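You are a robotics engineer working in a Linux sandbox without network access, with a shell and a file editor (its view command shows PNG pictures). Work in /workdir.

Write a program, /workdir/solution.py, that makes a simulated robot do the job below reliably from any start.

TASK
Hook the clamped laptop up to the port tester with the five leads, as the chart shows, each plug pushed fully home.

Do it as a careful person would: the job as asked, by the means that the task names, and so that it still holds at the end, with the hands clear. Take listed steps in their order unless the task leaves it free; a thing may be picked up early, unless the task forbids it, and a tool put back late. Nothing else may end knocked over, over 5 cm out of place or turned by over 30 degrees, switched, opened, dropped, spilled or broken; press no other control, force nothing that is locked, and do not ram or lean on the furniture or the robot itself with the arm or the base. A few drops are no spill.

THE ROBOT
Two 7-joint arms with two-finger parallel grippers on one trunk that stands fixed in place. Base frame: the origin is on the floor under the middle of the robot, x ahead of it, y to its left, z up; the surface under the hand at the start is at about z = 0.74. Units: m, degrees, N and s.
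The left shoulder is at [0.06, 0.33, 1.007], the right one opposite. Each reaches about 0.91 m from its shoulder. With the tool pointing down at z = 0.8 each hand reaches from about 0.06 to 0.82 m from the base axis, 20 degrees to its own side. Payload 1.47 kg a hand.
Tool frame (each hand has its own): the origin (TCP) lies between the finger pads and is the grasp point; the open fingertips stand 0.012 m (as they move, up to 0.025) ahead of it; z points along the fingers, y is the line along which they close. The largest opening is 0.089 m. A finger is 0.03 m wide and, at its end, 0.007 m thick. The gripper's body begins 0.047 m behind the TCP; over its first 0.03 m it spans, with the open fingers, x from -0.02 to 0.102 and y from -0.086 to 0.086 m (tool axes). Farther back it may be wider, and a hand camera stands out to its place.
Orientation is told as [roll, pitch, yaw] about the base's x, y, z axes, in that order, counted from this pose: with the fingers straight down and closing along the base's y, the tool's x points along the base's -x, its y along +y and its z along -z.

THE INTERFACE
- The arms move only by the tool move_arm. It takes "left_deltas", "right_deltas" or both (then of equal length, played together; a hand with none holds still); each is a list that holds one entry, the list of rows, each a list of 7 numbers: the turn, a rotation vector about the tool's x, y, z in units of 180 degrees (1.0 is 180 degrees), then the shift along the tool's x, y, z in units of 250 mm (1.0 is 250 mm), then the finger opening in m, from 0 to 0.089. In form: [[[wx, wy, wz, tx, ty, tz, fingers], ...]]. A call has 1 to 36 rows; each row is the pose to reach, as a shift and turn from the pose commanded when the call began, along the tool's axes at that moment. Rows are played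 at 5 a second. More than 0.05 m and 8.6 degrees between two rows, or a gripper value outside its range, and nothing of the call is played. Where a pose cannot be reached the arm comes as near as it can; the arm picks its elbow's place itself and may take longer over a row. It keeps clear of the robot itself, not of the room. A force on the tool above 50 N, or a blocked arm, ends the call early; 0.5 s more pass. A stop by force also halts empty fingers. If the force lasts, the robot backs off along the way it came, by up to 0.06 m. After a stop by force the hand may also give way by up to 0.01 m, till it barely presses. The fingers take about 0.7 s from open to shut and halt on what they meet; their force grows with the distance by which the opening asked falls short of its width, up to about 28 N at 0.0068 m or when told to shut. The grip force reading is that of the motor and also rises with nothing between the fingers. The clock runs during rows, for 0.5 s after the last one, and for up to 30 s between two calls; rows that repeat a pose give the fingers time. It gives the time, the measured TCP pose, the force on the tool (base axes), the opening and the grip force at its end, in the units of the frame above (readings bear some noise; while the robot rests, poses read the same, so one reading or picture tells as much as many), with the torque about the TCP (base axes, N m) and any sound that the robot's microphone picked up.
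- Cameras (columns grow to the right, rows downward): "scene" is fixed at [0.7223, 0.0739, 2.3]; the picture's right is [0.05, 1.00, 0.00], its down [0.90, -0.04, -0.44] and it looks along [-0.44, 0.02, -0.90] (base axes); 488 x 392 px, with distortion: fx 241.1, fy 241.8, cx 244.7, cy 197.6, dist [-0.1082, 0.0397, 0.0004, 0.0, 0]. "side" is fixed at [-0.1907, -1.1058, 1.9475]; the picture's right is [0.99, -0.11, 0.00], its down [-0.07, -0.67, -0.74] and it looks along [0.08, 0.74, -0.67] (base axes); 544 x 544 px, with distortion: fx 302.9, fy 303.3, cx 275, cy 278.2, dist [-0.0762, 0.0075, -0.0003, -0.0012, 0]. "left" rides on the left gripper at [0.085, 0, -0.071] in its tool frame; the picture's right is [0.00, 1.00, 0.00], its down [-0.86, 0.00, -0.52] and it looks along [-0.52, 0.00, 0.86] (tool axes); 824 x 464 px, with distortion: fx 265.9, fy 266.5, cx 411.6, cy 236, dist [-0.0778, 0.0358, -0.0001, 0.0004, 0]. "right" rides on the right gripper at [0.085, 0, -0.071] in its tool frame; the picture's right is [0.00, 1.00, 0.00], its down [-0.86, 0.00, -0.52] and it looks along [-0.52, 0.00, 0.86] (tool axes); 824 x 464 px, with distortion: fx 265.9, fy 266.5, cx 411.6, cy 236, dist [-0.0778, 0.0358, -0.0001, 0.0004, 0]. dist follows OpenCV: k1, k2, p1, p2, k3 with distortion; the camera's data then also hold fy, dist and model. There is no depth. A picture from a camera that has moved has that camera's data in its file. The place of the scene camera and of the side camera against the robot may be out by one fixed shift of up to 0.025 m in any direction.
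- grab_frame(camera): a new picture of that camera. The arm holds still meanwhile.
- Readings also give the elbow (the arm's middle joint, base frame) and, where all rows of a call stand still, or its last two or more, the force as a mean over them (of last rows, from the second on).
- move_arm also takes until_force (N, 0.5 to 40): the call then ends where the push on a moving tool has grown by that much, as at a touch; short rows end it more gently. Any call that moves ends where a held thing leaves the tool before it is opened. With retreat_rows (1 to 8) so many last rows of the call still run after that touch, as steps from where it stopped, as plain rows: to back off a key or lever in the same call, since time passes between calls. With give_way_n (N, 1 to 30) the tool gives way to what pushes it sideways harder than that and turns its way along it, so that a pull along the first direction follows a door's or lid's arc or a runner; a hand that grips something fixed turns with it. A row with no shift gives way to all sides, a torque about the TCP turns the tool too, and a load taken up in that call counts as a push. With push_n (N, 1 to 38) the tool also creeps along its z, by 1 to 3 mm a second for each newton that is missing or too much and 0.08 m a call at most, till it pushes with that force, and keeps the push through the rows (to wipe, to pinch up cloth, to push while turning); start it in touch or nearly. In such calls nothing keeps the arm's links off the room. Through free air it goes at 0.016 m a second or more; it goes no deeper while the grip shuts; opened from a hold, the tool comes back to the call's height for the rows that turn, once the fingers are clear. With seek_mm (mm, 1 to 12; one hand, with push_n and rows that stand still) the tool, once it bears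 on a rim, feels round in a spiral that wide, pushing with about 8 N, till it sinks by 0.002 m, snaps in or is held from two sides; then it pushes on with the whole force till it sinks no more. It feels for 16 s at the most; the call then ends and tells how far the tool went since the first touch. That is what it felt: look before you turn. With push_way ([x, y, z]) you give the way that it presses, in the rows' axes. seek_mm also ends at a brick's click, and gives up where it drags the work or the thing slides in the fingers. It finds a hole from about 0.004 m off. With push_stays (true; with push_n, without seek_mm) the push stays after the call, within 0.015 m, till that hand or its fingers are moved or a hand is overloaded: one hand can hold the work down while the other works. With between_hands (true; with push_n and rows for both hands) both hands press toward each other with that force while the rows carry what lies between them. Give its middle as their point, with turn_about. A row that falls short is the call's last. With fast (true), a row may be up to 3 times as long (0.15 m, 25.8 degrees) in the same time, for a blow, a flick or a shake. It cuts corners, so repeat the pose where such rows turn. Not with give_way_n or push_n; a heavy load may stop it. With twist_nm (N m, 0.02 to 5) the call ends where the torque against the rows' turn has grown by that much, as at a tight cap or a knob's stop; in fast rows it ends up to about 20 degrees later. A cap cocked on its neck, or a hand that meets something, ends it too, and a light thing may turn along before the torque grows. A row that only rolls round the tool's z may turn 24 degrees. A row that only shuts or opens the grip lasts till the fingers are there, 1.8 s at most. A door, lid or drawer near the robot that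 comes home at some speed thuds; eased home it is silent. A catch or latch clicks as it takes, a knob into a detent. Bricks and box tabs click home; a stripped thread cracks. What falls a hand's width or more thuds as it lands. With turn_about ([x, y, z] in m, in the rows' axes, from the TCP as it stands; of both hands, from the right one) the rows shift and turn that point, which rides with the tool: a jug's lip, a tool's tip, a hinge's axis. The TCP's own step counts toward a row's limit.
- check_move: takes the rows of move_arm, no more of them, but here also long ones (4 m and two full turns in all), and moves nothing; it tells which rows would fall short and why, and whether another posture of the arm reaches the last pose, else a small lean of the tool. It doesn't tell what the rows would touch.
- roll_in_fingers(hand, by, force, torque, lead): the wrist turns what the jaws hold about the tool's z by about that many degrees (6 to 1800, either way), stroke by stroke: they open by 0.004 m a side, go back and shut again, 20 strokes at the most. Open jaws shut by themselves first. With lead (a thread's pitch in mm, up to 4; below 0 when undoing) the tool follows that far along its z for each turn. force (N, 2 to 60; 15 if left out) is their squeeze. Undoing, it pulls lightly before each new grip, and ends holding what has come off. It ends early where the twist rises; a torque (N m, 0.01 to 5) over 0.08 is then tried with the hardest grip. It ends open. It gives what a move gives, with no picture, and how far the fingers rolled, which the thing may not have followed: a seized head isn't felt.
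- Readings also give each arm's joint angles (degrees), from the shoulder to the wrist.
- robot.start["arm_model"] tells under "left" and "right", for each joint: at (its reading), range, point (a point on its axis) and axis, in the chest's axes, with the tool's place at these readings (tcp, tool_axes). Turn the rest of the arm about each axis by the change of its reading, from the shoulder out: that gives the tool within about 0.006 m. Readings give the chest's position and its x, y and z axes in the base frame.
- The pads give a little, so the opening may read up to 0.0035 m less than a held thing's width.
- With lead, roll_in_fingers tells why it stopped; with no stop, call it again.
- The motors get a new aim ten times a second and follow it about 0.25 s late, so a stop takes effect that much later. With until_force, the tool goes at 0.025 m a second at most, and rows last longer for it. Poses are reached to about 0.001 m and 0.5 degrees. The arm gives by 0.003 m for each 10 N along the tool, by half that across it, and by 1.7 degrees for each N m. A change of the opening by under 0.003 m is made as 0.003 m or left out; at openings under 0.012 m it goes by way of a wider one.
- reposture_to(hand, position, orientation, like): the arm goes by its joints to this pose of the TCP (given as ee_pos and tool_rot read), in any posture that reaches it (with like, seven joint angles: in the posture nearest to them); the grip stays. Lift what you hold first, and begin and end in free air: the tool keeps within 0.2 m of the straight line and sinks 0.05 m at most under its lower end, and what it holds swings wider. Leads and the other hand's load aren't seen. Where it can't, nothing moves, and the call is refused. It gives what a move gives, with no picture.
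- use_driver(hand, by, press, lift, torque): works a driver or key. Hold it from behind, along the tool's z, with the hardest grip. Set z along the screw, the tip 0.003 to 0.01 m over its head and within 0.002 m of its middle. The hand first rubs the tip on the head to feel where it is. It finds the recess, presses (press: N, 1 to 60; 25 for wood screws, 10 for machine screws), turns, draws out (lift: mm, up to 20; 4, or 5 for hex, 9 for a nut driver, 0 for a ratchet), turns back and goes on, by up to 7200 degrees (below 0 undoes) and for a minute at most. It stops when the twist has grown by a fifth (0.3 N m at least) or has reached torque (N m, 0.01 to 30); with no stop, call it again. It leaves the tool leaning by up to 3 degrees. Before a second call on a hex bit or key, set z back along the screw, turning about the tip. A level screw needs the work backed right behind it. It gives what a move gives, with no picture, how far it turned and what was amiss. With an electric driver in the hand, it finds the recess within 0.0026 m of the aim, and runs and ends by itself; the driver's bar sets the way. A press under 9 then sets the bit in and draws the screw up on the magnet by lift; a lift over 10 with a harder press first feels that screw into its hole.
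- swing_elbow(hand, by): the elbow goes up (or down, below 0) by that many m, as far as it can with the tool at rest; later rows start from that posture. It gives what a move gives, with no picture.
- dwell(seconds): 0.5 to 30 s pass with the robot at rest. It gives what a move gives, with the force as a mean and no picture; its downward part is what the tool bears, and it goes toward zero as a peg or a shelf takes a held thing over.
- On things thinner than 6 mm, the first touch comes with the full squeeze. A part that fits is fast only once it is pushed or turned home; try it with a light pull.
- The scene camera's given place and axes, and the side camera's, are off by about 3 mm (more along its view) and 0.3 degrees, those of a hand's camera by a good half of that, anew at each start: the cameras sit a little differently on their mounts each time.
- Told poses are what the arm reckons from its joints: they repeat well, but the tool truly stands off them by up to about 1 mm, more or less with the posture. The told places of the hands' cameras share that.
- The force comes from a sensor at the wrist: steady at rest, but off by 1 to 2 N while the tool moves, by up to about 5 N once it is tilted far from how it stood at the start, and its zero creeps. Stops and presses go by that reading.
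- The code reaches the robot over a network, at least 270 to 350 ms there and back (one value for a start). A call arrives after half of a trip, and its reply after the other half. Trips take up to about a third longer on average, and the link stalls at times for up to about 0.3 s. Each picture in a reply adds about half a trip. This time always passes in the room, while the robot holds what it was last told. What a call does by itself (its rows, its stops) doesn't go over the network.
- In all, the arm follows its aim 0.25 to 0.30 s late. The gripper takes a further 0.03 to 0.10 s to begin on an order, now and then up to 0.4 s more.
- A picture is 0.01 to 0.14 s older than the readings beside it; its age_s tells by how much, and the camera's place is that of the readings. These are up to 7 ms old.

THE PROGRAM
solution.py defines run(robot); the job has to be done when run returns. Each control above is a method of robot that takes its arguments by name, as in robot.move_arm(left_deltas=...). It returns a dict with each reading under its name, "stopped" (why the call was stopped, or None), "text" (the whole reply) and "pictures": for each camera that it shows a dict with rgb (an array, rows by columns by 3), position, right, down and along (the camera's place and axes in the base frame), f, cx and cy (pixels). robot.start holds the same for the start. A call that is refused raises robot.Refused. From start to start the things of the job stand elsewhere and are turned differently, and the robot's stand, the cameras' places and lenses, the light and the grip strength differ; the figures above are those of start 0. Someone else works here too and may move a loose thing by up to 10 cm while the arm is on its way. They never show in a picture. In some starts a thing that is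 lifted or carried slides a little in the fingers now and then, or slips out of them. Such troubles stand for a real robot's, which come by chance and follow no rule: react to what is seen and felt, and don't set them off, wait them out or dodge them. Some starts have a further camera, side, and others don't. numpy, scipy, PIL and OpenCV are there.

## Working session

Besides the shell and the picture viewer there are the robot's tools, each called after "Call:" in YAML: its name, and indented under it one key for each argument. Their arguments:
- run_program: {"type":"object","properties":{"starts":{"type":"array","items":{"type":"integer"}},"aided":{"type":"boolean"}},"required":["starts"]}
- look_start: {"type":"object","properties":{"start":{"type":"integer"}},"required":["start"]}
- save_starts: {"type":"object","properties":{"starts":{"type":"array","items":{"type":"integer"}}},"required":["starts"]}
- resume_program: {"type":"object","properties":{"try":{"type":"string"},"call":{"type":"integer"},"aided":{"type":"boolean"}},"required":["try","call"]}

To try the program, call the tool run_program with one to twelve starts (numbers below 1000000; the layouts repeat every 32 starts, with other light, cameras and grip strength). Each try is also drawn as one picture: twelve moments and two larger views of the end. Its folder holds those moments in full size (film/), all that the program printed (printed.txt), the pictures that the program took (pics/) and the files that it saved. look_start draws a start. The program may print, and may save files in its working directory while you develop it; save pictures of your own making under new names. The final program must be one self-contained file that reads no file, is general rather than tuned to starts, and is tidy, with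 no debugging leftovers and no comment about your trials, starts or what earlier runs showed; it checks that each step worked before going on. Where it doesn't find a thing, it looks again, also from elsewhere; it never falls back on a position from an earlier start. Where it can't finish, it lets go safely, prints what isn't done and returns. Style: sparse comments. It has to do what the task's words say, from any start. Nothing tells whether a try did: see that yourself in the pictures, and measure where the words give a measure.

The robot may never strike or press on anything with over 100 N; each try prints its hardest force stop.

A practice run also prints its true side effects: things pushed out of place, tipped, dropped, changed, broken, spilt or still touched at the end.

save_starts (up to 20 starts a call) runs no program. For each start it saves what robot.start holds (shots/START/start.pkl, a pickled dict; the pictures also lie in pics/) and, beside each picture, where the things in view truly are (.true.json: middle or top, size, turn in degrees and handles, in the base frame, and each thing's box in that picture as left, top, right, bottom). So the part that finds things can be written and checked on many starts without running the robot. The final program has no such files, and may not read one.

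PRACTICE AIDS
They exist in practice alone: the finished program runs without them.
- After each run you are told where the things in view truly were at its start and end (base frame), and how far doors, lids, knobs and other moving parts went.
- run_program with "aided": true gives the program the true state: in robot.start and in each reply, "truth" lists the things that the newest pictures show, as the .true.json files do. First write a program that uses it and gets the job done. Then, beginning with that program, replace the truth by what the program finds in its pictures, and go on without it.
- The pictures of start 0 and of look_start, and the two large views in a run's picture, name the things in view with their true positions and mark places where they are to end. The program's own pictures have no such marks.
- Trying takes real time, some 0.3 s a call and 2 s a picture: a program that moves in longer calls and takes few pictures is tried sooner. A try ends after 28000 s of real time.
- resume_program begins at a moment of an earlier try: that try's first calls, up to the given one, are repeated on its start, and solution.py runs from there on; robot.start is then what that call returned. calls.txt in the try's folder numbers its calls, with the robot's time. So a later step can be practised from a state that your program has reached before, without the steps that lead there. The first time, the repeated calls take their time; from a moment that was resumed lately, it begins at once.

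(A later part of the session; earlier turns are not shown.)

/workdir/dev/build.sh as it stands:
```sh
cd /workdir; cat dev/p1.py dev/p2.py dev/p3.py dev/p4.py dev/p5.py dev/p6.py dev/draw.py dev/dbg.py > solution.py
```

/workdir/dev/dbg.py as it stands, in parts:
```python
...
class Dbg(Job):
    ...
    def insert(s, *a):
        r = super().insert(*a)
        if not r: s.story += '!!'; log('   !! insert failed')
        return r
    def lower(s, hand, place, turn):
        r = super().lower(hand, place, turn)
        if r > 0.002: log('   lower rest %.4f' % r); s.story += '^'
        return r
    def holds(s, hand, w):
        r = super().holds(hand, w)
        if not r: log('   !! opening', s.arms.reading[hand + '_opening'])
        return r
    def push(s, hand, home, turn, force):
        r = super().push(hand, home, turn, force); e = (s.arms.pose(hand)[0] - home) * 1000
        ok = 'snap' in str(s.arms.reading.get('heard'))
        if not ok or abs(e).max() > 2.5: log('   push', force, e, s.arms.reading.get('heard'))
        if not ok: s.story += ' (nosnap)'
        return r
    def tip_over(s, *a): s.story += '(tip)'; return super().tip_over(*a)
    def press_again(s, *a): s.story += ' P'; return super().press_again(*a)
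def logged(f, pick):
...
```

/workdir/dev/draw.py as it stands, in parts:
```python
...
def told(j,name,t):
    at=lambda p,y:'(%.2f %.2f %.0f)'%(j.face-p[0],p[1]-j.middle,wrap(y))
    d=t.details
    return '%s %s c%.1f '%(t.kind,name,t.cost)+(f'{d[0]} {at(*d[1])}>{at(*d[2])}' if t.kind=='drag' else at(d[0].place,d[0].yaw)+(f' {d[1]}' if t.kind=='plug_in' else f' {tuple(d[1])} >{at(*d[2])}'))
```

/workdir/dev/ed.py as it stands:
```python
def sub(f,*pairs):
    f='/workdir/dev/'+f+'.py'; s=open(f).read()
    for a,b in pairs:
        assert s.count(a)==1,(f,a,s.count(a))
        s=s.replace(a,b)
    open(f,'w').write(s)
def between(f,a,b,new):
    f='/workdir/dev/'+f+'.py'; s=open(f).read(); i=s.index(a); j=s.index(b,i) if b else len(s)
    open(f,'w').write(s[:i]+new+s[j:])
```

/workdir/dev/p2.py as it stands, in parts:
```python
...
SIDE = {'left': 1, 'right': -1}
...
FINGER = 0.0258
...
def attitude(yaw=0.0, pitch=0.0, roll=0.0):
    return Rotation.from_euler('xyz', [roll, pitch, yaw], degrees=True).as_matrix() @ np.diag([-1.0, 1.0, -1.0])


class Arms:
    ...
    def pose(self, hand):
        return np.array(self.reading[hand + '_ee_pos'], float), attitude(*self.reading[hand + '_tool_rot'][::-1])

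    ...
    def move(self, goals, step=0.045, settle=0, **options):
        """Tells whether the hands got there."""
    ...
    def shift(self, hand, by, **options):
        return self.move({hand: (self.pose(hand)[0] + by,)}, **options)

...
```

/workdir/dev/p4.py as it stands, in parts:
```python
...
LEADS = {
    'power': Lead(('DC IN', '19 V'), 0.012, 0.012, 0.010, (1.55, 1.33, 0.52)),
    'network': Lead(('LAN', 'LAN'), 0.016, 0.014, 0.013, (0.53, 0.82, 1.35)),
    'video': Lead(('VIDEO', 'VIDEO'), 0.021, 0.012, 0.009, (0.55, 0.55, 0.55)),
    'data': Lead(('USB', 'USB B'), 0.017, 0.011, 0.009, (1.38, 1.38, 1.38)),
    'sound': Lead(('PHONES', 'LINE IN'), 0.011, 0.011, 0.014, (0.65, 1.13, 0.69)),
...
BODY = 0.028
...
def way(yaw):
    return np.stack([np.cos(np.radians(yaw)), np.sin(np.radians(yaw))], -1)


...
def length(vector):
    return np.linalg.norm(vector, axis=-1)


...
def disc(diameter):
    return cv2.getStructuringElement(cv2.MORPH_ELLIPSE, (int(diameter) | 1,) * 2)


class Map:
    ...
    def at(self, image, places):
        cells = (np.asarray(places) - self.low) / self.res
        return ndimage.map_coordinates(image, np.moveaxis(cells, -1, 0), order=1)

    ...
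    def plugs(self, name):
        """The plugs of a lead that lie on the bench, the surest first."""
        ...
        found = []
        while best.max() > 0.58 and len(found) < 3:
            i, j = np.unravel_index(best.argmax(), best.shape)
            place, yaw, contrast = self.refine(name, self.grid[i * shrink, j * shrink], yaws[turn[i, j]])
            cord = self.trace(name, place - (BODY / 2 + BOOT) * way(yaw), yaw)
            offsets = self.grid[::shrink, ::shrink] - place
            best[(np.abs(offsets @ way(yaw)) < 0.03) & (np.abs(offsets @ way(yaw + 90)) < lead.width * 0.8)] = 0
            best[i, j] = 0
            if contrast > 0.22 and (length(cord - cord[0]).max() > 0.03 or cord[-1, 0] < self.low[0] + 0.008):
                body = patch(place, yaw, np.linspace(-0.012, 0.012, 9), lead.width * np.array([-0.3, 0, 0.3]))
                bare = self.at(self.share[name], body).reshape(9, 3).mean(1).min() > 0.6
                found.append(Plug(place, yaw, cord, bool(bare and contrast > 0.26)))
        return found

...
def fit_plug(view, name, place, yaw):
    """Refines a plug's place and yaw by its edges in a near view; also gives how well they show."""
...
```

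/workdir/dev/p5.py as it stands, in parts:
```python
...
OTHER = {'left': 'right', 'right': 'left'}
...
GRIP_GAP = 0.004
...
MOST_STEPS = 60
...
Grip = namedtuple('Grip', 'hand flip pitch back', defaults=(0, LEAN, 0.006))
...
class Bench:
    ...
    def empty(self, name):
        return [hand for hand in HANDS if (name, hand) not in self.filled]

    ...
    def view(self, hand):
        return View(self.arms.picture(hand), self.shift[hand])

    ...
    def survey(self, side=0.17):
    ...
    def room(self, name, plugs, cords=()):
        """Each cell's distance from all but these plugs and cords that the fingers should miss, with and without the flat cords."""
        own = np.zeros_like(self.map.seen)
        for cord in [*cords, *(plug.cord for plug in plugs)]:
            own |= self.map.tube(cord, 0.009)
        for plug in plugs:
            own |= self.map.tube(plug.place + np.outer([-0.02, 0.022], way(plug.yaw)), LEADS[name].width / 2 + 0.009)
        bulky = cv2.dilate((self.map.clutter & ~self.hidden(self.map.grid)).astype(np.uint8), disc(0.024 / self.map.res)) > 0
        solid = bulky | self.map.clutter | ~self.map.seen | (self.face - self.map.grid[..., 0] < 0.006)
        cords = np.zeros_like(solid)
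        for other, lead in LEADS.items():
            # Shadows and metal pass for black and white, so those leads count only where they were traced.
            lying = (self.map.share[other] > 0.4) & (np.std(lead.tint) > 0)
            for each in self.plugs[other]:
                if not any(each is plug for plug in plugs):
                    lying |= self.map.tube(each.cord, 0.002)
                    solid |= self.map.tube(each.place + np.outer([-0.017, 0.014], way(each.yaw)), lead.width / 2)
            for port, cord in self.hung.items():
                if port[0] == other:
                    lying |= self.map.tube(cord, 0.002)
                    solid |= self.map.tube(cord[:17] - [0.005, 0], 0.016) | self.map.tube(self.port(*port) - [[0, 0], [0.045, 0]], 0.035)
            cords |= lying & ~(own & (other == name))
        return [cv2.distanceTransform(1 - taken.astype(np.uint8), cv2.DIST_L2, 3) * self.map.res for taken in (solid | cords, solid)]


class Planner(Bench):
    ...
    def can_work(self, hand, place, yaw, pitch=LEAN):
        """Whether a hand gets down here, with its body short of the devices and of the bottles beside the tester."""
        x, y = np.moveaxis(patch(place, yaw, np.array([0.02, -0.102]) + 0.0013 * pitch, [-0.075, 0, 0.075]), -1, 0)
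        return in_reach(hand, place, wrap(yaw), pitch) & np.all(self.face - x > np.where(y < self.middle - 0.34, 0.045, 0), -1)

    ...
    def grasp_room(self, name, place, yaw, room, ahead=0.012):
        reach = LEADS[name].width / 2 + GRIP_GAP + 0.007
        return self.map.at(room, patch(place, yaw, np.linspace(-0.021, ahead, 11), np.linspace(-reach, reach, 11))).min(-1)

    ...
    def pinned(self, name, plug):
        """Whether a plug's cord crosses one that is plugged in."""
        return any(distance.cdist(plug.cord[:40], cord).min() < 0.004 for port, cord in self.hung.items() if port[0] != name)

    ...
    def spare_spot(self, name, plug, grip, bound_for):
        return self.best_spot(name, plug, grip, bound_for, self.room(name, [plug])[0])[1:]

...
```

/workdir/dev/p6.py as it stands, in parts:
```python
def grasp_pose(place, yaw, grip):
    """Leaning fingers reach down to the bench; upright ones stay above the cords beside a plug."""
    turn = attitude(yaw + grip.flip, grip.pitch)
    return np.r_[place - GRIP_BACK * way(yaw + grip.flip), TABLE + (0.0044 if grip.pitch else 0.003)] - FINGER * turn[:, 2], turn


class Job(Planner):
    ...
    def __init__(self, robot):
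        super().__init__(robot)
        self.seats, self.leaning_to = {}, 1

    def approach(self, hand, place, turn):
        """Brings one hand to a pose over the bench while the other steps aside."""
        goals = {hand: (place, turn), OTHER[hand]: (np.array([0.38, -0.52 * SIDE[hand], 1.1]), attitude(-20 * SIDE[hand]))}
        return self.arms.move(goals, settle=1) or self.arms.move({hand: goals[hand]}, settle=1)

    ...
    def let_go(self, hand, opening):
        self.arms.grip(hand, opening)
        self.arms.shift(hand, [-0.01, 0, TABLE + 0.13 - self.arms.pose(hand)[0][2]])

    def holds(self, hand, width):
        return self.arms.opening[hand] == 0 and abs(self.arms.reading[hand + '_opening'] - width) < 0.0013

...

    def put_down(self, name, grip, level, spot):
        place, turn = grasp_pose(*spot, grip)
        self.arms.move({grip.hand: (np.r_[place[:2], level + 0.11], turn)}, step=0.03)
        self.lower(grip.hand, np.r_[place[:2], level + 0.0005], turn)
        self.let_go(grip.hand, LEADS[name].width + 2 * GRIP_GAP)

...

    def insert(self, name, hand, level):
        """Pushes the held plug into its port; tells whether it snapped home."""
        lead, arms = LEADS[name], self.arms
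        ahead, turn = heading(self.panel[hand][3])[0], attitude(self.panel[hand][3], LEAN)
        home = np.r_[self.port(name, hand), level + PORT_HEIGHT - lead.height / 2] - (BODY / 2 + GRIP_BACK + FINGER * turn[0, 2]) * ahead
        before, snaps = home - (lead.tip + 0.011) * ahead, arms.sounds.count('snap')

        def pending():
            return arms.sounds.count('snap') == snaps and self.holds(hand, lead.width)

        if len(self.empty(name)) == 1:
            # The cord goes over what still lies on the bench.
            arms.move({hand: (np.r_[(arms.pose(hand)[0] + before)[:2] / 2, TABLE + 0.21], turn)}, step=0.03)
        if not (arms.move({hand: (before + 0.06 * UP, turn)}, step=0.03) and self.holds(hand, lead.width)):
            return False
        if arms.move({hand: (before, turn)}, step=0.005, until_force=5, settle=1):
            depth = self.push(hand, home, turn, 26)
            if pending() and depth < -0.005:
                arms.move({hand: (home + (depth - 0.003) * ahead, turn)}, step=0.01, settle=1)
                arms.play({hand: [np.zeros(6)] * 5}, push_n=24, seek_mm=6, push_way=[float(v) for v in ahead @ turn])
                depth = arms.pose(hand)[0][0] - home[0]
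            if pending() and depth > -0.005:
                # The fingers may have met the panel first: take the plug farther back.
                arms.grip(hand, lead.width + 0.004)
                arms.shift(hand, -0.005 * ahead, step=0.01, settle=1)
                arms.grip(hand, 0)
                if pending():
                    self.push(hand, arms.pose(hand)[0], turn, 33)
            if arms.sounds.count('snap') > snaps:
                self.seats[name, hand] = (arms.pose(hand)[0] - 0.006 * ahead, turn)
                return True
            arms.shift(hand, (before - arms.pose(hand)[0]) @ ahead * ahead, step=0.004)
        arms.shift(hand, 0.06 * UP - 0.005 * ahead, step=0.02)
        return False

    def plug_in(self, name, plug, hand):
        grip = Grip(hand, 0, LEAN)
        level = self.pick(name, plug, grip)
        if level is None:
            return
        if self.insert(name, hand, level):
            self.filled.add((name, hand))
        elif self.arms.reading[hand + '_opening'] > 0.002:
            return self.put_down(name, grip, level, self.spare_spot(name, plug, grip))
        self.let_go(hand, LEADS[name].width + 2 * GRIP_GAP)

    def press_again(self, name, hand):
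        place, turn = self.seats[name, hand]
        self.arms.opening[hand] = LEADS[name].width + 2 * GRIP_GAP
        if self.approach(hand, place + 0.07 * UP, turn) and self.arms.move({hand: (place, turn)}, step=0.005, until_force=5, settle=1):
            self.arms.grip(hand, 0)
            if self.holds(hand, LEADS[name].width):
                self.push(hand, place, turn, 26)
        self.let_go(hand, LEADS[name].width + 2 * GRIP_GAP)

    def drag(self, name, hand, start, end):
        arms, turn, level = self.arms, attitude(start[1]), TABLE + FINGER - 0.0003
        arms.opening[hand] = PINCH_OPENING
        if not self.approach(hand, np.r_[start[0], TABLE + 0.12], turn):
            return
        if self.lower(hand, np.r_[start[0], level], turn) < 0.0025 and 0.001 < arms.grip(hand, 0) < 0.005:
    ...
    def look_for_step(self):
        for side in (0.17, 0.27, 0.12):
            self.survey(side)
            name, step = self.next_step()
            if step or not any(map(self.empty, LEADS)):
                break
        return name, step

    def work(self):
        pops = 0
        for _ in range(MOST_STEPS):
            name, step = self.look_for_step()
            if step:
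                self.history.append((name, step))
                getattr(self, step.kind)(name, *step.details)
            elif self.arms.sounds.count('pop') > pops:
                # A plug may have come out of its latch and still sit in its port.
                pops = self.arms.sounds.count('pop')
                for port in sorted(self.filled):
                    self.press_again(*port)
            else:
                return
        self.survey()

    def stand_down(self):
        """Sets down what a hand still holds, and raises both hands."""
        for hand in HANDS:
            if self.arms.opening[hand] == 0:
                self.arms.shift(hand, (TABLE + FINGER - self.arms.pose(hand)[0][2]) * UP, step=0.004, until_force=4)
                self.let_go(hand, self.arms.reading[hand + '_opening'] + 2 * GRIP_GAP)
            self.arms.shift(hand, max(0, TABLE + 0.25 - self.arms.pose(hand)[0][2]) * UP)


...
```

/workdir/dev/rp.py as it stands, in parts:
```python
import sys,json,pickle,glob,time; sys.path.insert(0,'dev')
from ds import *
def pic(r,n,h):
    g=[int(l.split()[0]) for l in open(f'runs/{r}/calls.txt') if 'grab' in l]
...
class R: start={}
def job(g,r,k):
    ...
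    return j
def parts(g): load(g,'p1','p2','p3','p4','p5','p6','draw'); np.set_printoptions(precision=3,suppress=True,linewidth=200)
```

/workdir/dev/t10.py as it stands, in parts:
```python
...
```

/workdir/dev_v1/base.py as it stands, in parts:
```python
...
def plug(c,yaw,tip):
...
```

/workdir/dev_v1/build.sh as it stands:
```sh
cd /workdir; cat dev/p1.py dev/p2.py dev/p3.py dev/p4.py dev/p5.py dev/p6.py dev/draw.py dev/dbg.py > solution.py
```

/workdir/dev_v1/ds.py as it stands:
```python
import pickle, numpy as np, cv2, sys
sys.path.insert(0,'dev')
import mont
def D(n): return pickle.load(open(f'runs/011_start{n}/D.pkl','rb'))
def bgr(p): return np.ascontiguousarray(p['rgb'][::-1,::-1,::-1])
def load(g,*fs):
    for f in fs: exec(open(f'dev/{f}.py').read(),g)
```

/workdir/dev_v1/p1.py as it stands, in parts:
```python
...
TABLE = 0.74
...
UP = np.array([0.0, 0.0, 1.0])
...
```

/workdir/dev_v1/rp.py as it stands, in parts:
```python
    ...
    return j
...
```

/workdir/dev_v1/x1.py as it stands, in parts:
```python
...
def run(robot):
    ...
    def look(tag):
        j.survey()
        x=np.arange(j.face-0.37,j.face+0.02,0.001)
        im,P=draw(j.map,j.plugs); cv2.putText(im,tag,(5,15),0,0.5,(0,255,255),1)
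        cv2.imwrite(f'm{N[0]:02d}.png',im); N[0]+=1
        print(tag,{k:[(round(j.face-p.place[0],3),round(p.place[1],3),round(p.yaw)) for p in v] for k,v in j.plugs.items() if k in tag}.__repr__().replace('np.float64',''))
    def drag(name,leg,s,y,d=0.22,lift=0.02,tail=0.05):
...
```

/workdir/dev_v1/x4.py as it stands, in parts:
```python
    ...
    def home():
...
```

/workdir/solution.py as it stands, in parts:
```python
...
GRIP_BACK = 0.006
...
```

View /workdir/v/a.png

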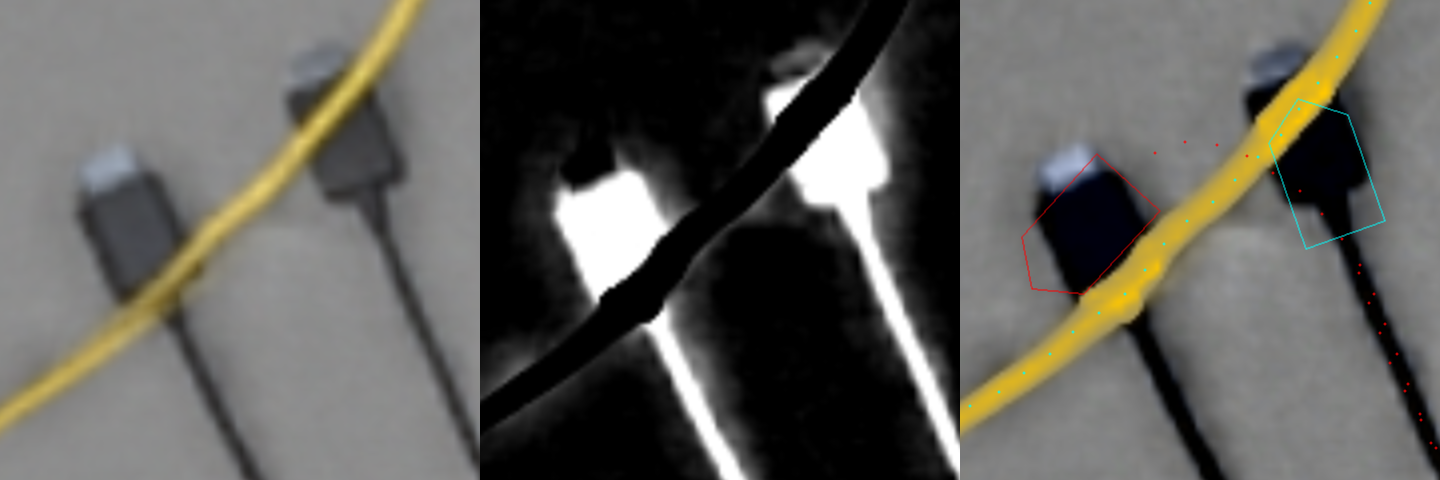

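```bash
cd /workdir && cat > /tmp/e2.py <<'E'
import sys; sys.path.insert(0,'dev')
from ed import *
sub('p4',
('''            if contrast > 0.22 and (length(cord - cord[0]).max() > 0.03 or cord[-1, 0] < self.low[0] + 0.008):''',
'''            runs_on = length(cord - cord[0]).max() > 0.03 or cord[-1, 0] < self.low[0] + 0.008
            if contrast > 0.22 and runs_on and np.mean(self.at(length(self.logs), cord[:8]) > 0.15) > 0.6:'''))
sub('p5',
('''            # Shadows and metal pass for black and white, so those leads count only where they were traced.
            lying = (self.map.share[other] > 0.4) & (np.std(lead.tint) > 0)
''','''            # Shadows and metal come close to black and white.
            lying = self.map.share[other] > 0.4 if np.ptp(lead.tint) else (self.map.share[other] > 0.85) & ~own
            solid |= (cv2.morphologyEx((self.map.share[other] > 0.85).astype(np.uint8), cv2.MORPH_OPEN, disc(0.01 / self.map.res)) > 0) & ~own
'''))
sub('p6',
("np.r_[place - GRIP_BACK * way(yaw + grip.flip),","np.r_[place - grip.back * way(yaw + grip.flip),"),
("self.seats, self.leaning_to = {}, 1","self.seats, self.tipped = {}, {}"))
between('p6','    def holds(self','    def put_down(self','''    def holds(self, hand, *widths):
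        return self.arms.opening[hand] == 0 and any(abs(self.arms.reading[hand + '_opening'] - width) < 0.0013 for width in widths)

    def pick(self, name, plug, grip):
        """Takes a plug up, flat or on its side; gives the TCP's height at which it had lain, or None."""
        lead, arms, hand, yaw = LEADS[name], self.arms, grip.hand, plug.yaw + grip.flip
        arms.opening[hand] = lead.width + 2 * GRIP_GAP
        over = next((p for p in plug.place + np.outer([0.05, 0.025], way(yaw)) if self.can_work(hand, p, yaw, grip.pitch)), plug.place)
        if not self.approach(hand, np.r_[over, TABLE + 0.115], attitude(yaw, grip.pitch)):
            return None
        *lie, contrast = fit_plug(self.view(hand), name, plug.place, plug.yaw)
        if contrast < 0.45:
            return None
        if self.lower(hand, *grasp_pose(*lie, grip)) < 0.003:
            arms.grip(hand, 0)
        level = arms.pose(hand)[0][2]
        if self.holds(hand, lead.width, lead.height):
            arms.shift(hand, np.r_[-0.02 * way(plug.yaw), 0.11], step=0.03)
        if self.holds(hand, lead.width, lead.height):
            return level
        self.let_go(hand, lead.width + 2 * GRIP_GAP)
        return None

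    def hand_over(self, name, giver, level, taker):
        """Passes a plug that was on its side to the other hand, which takes it by its edges; gives that grip's level."""
        lead, arms = LEADS[name], self.arms
        meeting = np.array([self.face - 0.22, self.middle, TABLE + 0.13])
        place, turn = grasp_pose(np.zeros(2), 0, taker)

        def rolled(hand, offset, turn):
            roll = Rotation.from_euler('x', -45 * SIDE[hand], degrees=True).as_matrix()
            return meeting + roll @ offset, roll @ turn

        give = rolled(giver.hand, [-giver.back, 0, level - TABLE - lead.width / 2], attitude())
        take = rolled(taker.hand, place - (TABLE + lead.height / 2) * UP, turn)
        arms.opening[taker.hand] = lead.width + 0.014
        if (arms.move({giver.hand: give}, step=0.03, settle=1) and arms.move({taker.hand: (take[0] - 0.08 * take[1][:, 2], take[1])})
                and arms.move({taker.hand: take}, step=0.005, until_force=4, settle=1)):
            arms.grip(taker.hand, 0)
        passed = self.holds(taker.hand, lead.width)
        leaves = giver.hand if passed else taker.hand
        arms.grip(leaves, lead.width + 0.014)
        arms.shift(leaves, -0.08 * arms.pose(leaves)[1][:, 2], step=0.02)
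        self.approach(OTHER[leaves], meeting, turn)
        return place[2] if passed else None

''')
sub('p6',
('''    def insert(self, name, hand, level):
        """Pushes the held plug into its port; tells whether it snapped home."""
        lead, arms = LEADS[name], self.arms
''','''    def insert(self, name, grip, level, high):
        """Pushes the held plug into its port; tells whether it snapped home."""
        lead, arms, hand = LEADS[name], self.arms, grip.hand
'''),
("(BODY / 2 + GRIP_BACK + FINGER","(BODY / 2 + grip.back + FINGER"),
('''        if len(self.empty(name)) == 1:
            # The cord goes over what still lies on the bench.
''','''        if high:
'''),
("self.seats[name, hand] = (arms.pose(hand)[0] - 0.006 * ahead, turn)","self.seats[name, hand] = (arms.pose(hand)[0] + (grip.back - 0.012) * ahead, turn)"))
between('p6','    def plug_in(self','    def press_again(self','''    def plug_in(self, name, plug, hand):
        lead, grip = LEADS[name], Grip(hand)
        if length(self.tipped.pop(name, np.inf) - plug.place) < 0.04 and self.can_work(OTHER[hand], plug.place, plug.yaw, 0):
            grip = Grip(OTHER[hand], 0, 0, -0.02)
        level = self.pick(name, plug, grip)
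        if level is None:
            return
        if grip.hand != hand and not self.holds(grip.hand, lead.width):
            taker = Grip(hand, back=0.013)
            taken = self.hand_over(name, grip, level, taker)
            if taken is not None:
                grip, level = taker, taken
        if not self.holds(hand, lead.width):
            spot = self.spare_spot(name, plug, grip, OTHER[grip.hand])
            if not self.holds(grip.hand, lead.width):
                self.tipped[name] = spot[0]
            self.put_down(name, grip, level, spot)
        # A second plug is carried high to take its cord over the bench, unless that would lift another cord along.
        elif self.insert(name, grip, level, len(self.empty(name)) == 1 and not self.pinned(name, plug)):
            self.filled.add((name, hand))
            self.let_go(hand, lead.width + 2 * GRIP_GAP)
        else:
            self.put_down(name, grip, level, self.spare_spot(name, plug, grip, hand))

''')
between('p6','    def work(self','    def stand_down(self','''    def work(self):
        pressed = False
        for _ in range(MOST_STEPS):
            name, step = self.look_for_step()
            if step:
                self.history.append((name, step))
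                getattr(self, step.kind)(name, *step.details)
            elif pressed:
                return
            else:
                # A tug on a cord can ease a plug out of its latch and leave it in its port.
                for port in sorted(self.filled, key=lambda port: port[1]):
                    self.press_again(*port)
            pressed = not step
        self.survey()

''')
sub('p6',("        self.arms.move({grip.hand: (np.r_[place[:2], level + 0.11], turn)}, step=0.03)\n        self.lower(grip.hand, np.r_[place[:2], level + 0.0005], turn)\n",
"        if self.arms.reading[grip.hand + '_opening'] > 0.002:\n            self.arms.move({grip.hand: (np.r_[place[:2], level + 0.11], turn)}, step=0.03)\n            self.lower(grip.hand, np.r_[place[:2], level + 0.0005], turn)\n"))
sub('dbg',("    def holds(s, hand, w):\n        r = super().holds(hand, w)","    def holds(s, hand, *w):\n        r = super().holds(hand, *w)"),
("    def tip_over(s, *a): s.story += '(tip)'; return super().tip_over(*a)\n    def press_again(s, *a): s.story += ' P'; return super().press_again(*a)",
"""    def hand_over(s, *a): s.story += '(hand)'; return super().hand_over(*a)
    def press_again(s, *a): s.story += 'P'; s.again = True; super().press_again(*a); s.again = False; log('   again', a, s.deep)
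    again = False; deep = None"""),
("        ok = 'snap' in str(s.arms.reading.get('heard'))\n","        ok = 'snap' in str(s.arms.reading.get('heard'))\n        if s.again: s.deep = e; s.story += '(snap)' * ok; return r\n"))
sub('draw',("{tuple(d[1])}","{d[1][:3]}"))
E
python /tmp/e2.py && python dev/t10.py 028_start37:4,5,7 028_start4:13 | cut -c1-420
cat > dev/t22.py <<'E'
# regression: plugs found, old (bak) against new, over saved surveys
import sys,os,glob; sys.path.insert(0,'dev')
from rp import *
from multiprocessing import Pool
new={}; parts(new); old={}
for p in ('p1','p2','p3','p4','p5','p6'): exec(open(f'bak/{p}.py').read(),old)
def one(a):
    r,k=a; o=[]
    try:
        for g in (old,new):
            j=job(g,r,k); j.survey(); o.append({n:[(round(j.face-p.place[0],2),round(p.place[1]-j.middle,2),int(p.shows),int(p.shows and j.grasp_room(n,p.place,p.yaw,j.room(n,p if g is old else [p])[0])>0.0015)) for p in ps] for n,ps in j.plugs.items()})
    except Exception as e: return print(r,k,'EXC',repr(e),flush=True)
    for n in o[0]:
        if o[0][n]!=o[1][n]: print(r,k,n,str(o[0][n]).replace('np.float64',''),str(o[1][n]).replace('np.float64',''),flush=True)
L=[(f.split('/')[1],int(f[-6:-4])) for a in sys.argv[1:] for f in sorted(glob.glob(f'runs/{a}*/s??.pkl'))]
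cv2.setNumThreads(1)
with Pool(2) as p: p.map(one,L,1)
E
(OMP_NUM_THREADS=1 python dev/t22.py 028 018_start7 018_start9 > /tmp/reg.txt 2>&1 &) ; sleep 1
```

```text
start37 4  drag video c1.2 right (0.16 -0.02 28)>(0.28 -0.04 28) 1.7 1.8
start37 5  relay video c4.6 (0.20 -0.01 0) ('right', 0, 0) >(0.22 0.02 35) 2.0 0.1
start37 7  plug_in sound c0.1 (0.08 -0.18 -11) right 1.6 2.3
_start4 13  drag network c2.3 right (0.17 -0.18 -67)>(0.32 -0.04 -67) 0.8 1.6
```

View /workdir/v/a.png

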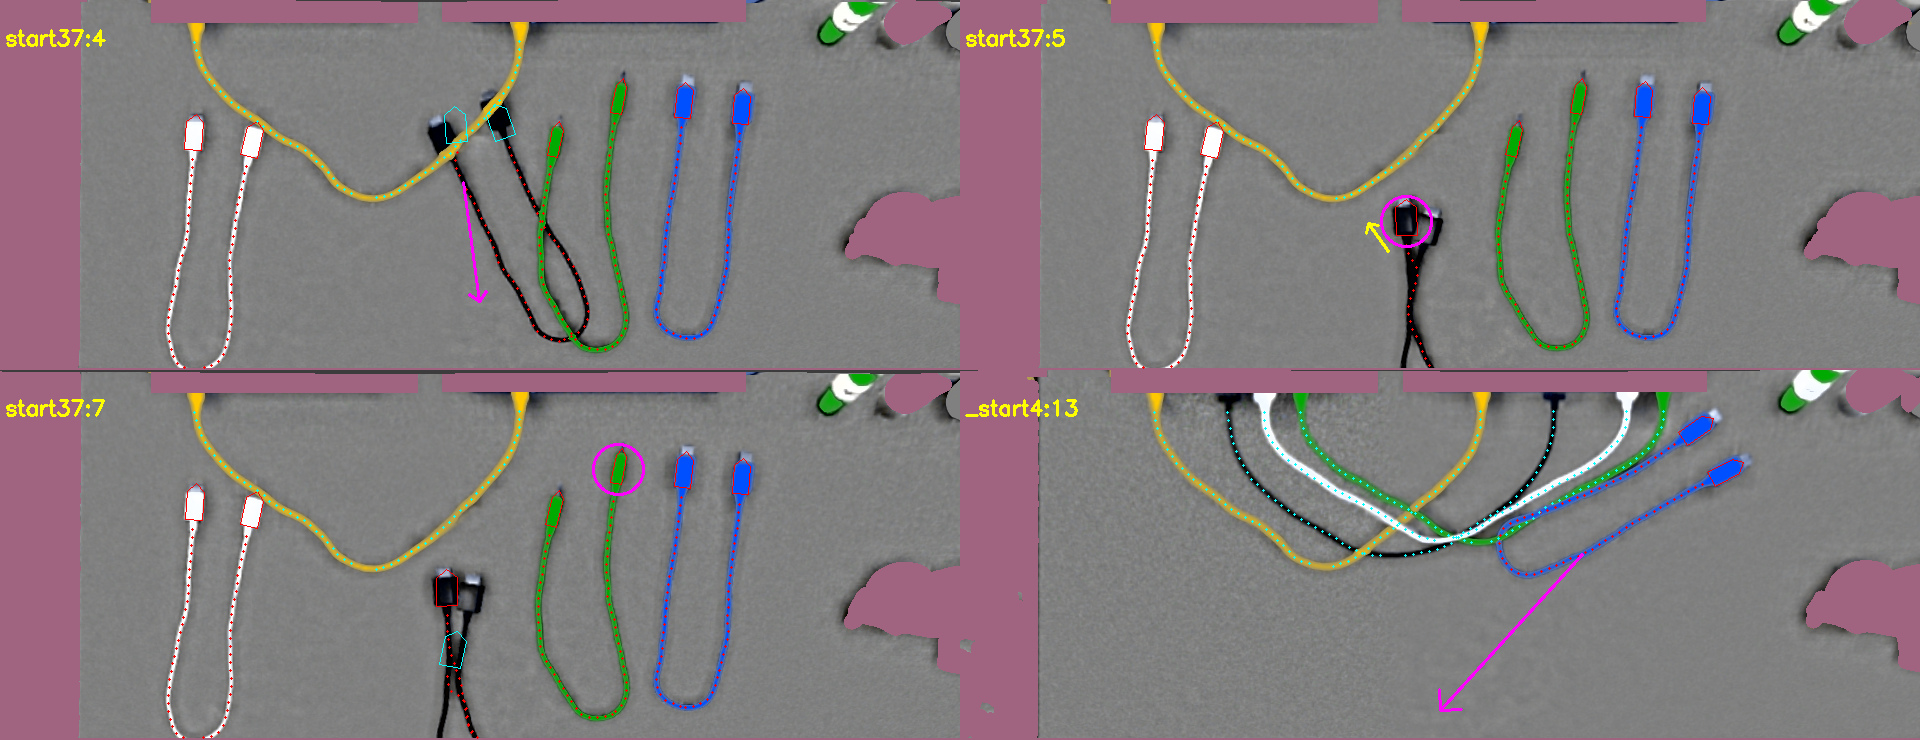

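```bash
cd /workdir && sh dev/build.sh && python -c "import ast;ast.parse(open('solution.py').read())" && sleep 420; cat /tmp/reg.txt | cut -c1-200; pgrep -f t22.py | wc -l
```

```text
028_start37 3 video [((0.12), (-0.0), 1, 0), ((0.11), (-0.06), 0, 0)] [((0.11), (-0.02), 0, 0), ((0.11), (-0.06), 0, 0)]
028_start37 4 video [((0.12), (-0.0), 1, 0), ((0.11), (-0.06), 0, 0)] [((0.11), (-0.02), 0, 0), ((0.11), (-0.06), 0, 0)]
028_start37 5 video [((0.2), (-0.01), 1, 1)] [((0.2), (-0.01), 1, 0)]
028_start37 6 video [((0.2), (-0.01), 1, 1)] [((0.2), (-0.01), 1, 0)]
028_start37 7 video [((0.26), (-0.01), 0, 0), ((0.2), (-0.01), 1, 1)] [((0.26), (-0.01), 0, 0), ((0.2), (-0.01), 1, 0)]
028_start37 8 video [((0.27), (-0.01), 0, 0), ((0.2), (-0.01), 1, 1)] [((0.27), (-0.01), 0, 0), ((0.2), (-0.01), 1, 0)]
028_start37 9 video [((0.2), (-0.01), 1, 1), ((0.26), (-0.01), 0, 0)] [((0.2), (-0.01), 1, 0), ((0.26), (-0.01), 0, 0)]
028_start37 10 video [((0.26), (-0.01), 0, 0), ((0.2), (-0.01), 1, 1)] [((0.26), (-0.01), 0, 0), ((0.2), (-0.01), 1, 0)]
028_start37 11 video [((0.26), (-0.02), 0, 0), ((0.2), (-0.01), 1, 1)] [((0.26), (-0.02), 0, 0), ((0.2), (-0.01), 1, 0)]
028_start37 12 video [((0.27), (-0.01), 0, 0), ((0.2), (-0.01), 1, 1)] [((0.27), (-0.01), 0, 0), ((0.2), (-0.01), 1, 0)]
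028_start37 15 video [((0.26), (-0.01), 0, 0), ((0.2), (-0.01), 1, 1)] [((0.26), (-0.01), 0, 0), ((0.2), (-0.01), 1, 0)]
028_start37 16 video [((0.27), (-0.01), 0, 0), ((0.2), (-0.01), 1, 1)] [((0.27), (-0.01), 0, 0), ((0.2), (-0.01), 1, 0)]
028_start37 17 video [((0.2), (-0.01), 1, 1), ((0.26), (-0.01), 0, 0)] [((0.2), (-0.01), 1, 0), ((0.26), (-0.01), 0, 0)]
028_start37 18 video [((0.27), (-0.01), 0, 0), ((0.2), (-0.01), 1, 1)] [((0.27), (-0.01), 0, 0), ((0.2), (-0.01), 1, 0)]
028_start37 20 video [((0.26), (-0.01), 0, 0), ((0.2), (-0.01), 1, 1)] [((0.26), (-0.01), 0, 0), ((0.2), (-0.01), 1, 0)]
028_start37 21 video [((0.26), (-0.01), 0, 0), ((0.2), (-0.01), 1, 1)] [((0.26), (-0.01), 0, 0), ((0.2), (-0.01), 1, 0)]
028_start4 41 network [((0.25), (0.18), 1, 1)] [((0.25), (0.18), 1, 1), ((0.31), (0.18), 1, 1)]
028_start4 42 network [((0.23), (-0.01), 1, 1)] [((0.33), (0.14), 0, 0), ((0.23), (-0.01), 1, 1)]
028_start4 43 network [((0.24), (-0.0), 1, 1)] [((0.33), (0.14), 0, 0), ((0.24), (-0.0), 1, 1)]
028_start4 44 network [((0.24), (-0.01), 1, 1)] [((0.33), (0.14), 0, 0), ((0.24), (-0.01), 1, 1)]
028_start4 45 network [((0.23), (0.01), 1, 1)] [((0.33), (0.14), 0, 0), ((0.23), (0.01), 1, 1)]
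028_start4 46 network [((0.33), (0.14), 0, 0), ((0.25), (0.02), 1, 1)] [((0.25), (0.02), 1, 1)]
028_start45 4 power [((0.24), (-0.02), 1, 1), ((0.28), (0.02), 1, 1)] [((0.28), (0.02), 1, 1), ((0.24), (-0.02), 1, 1)]
3
```

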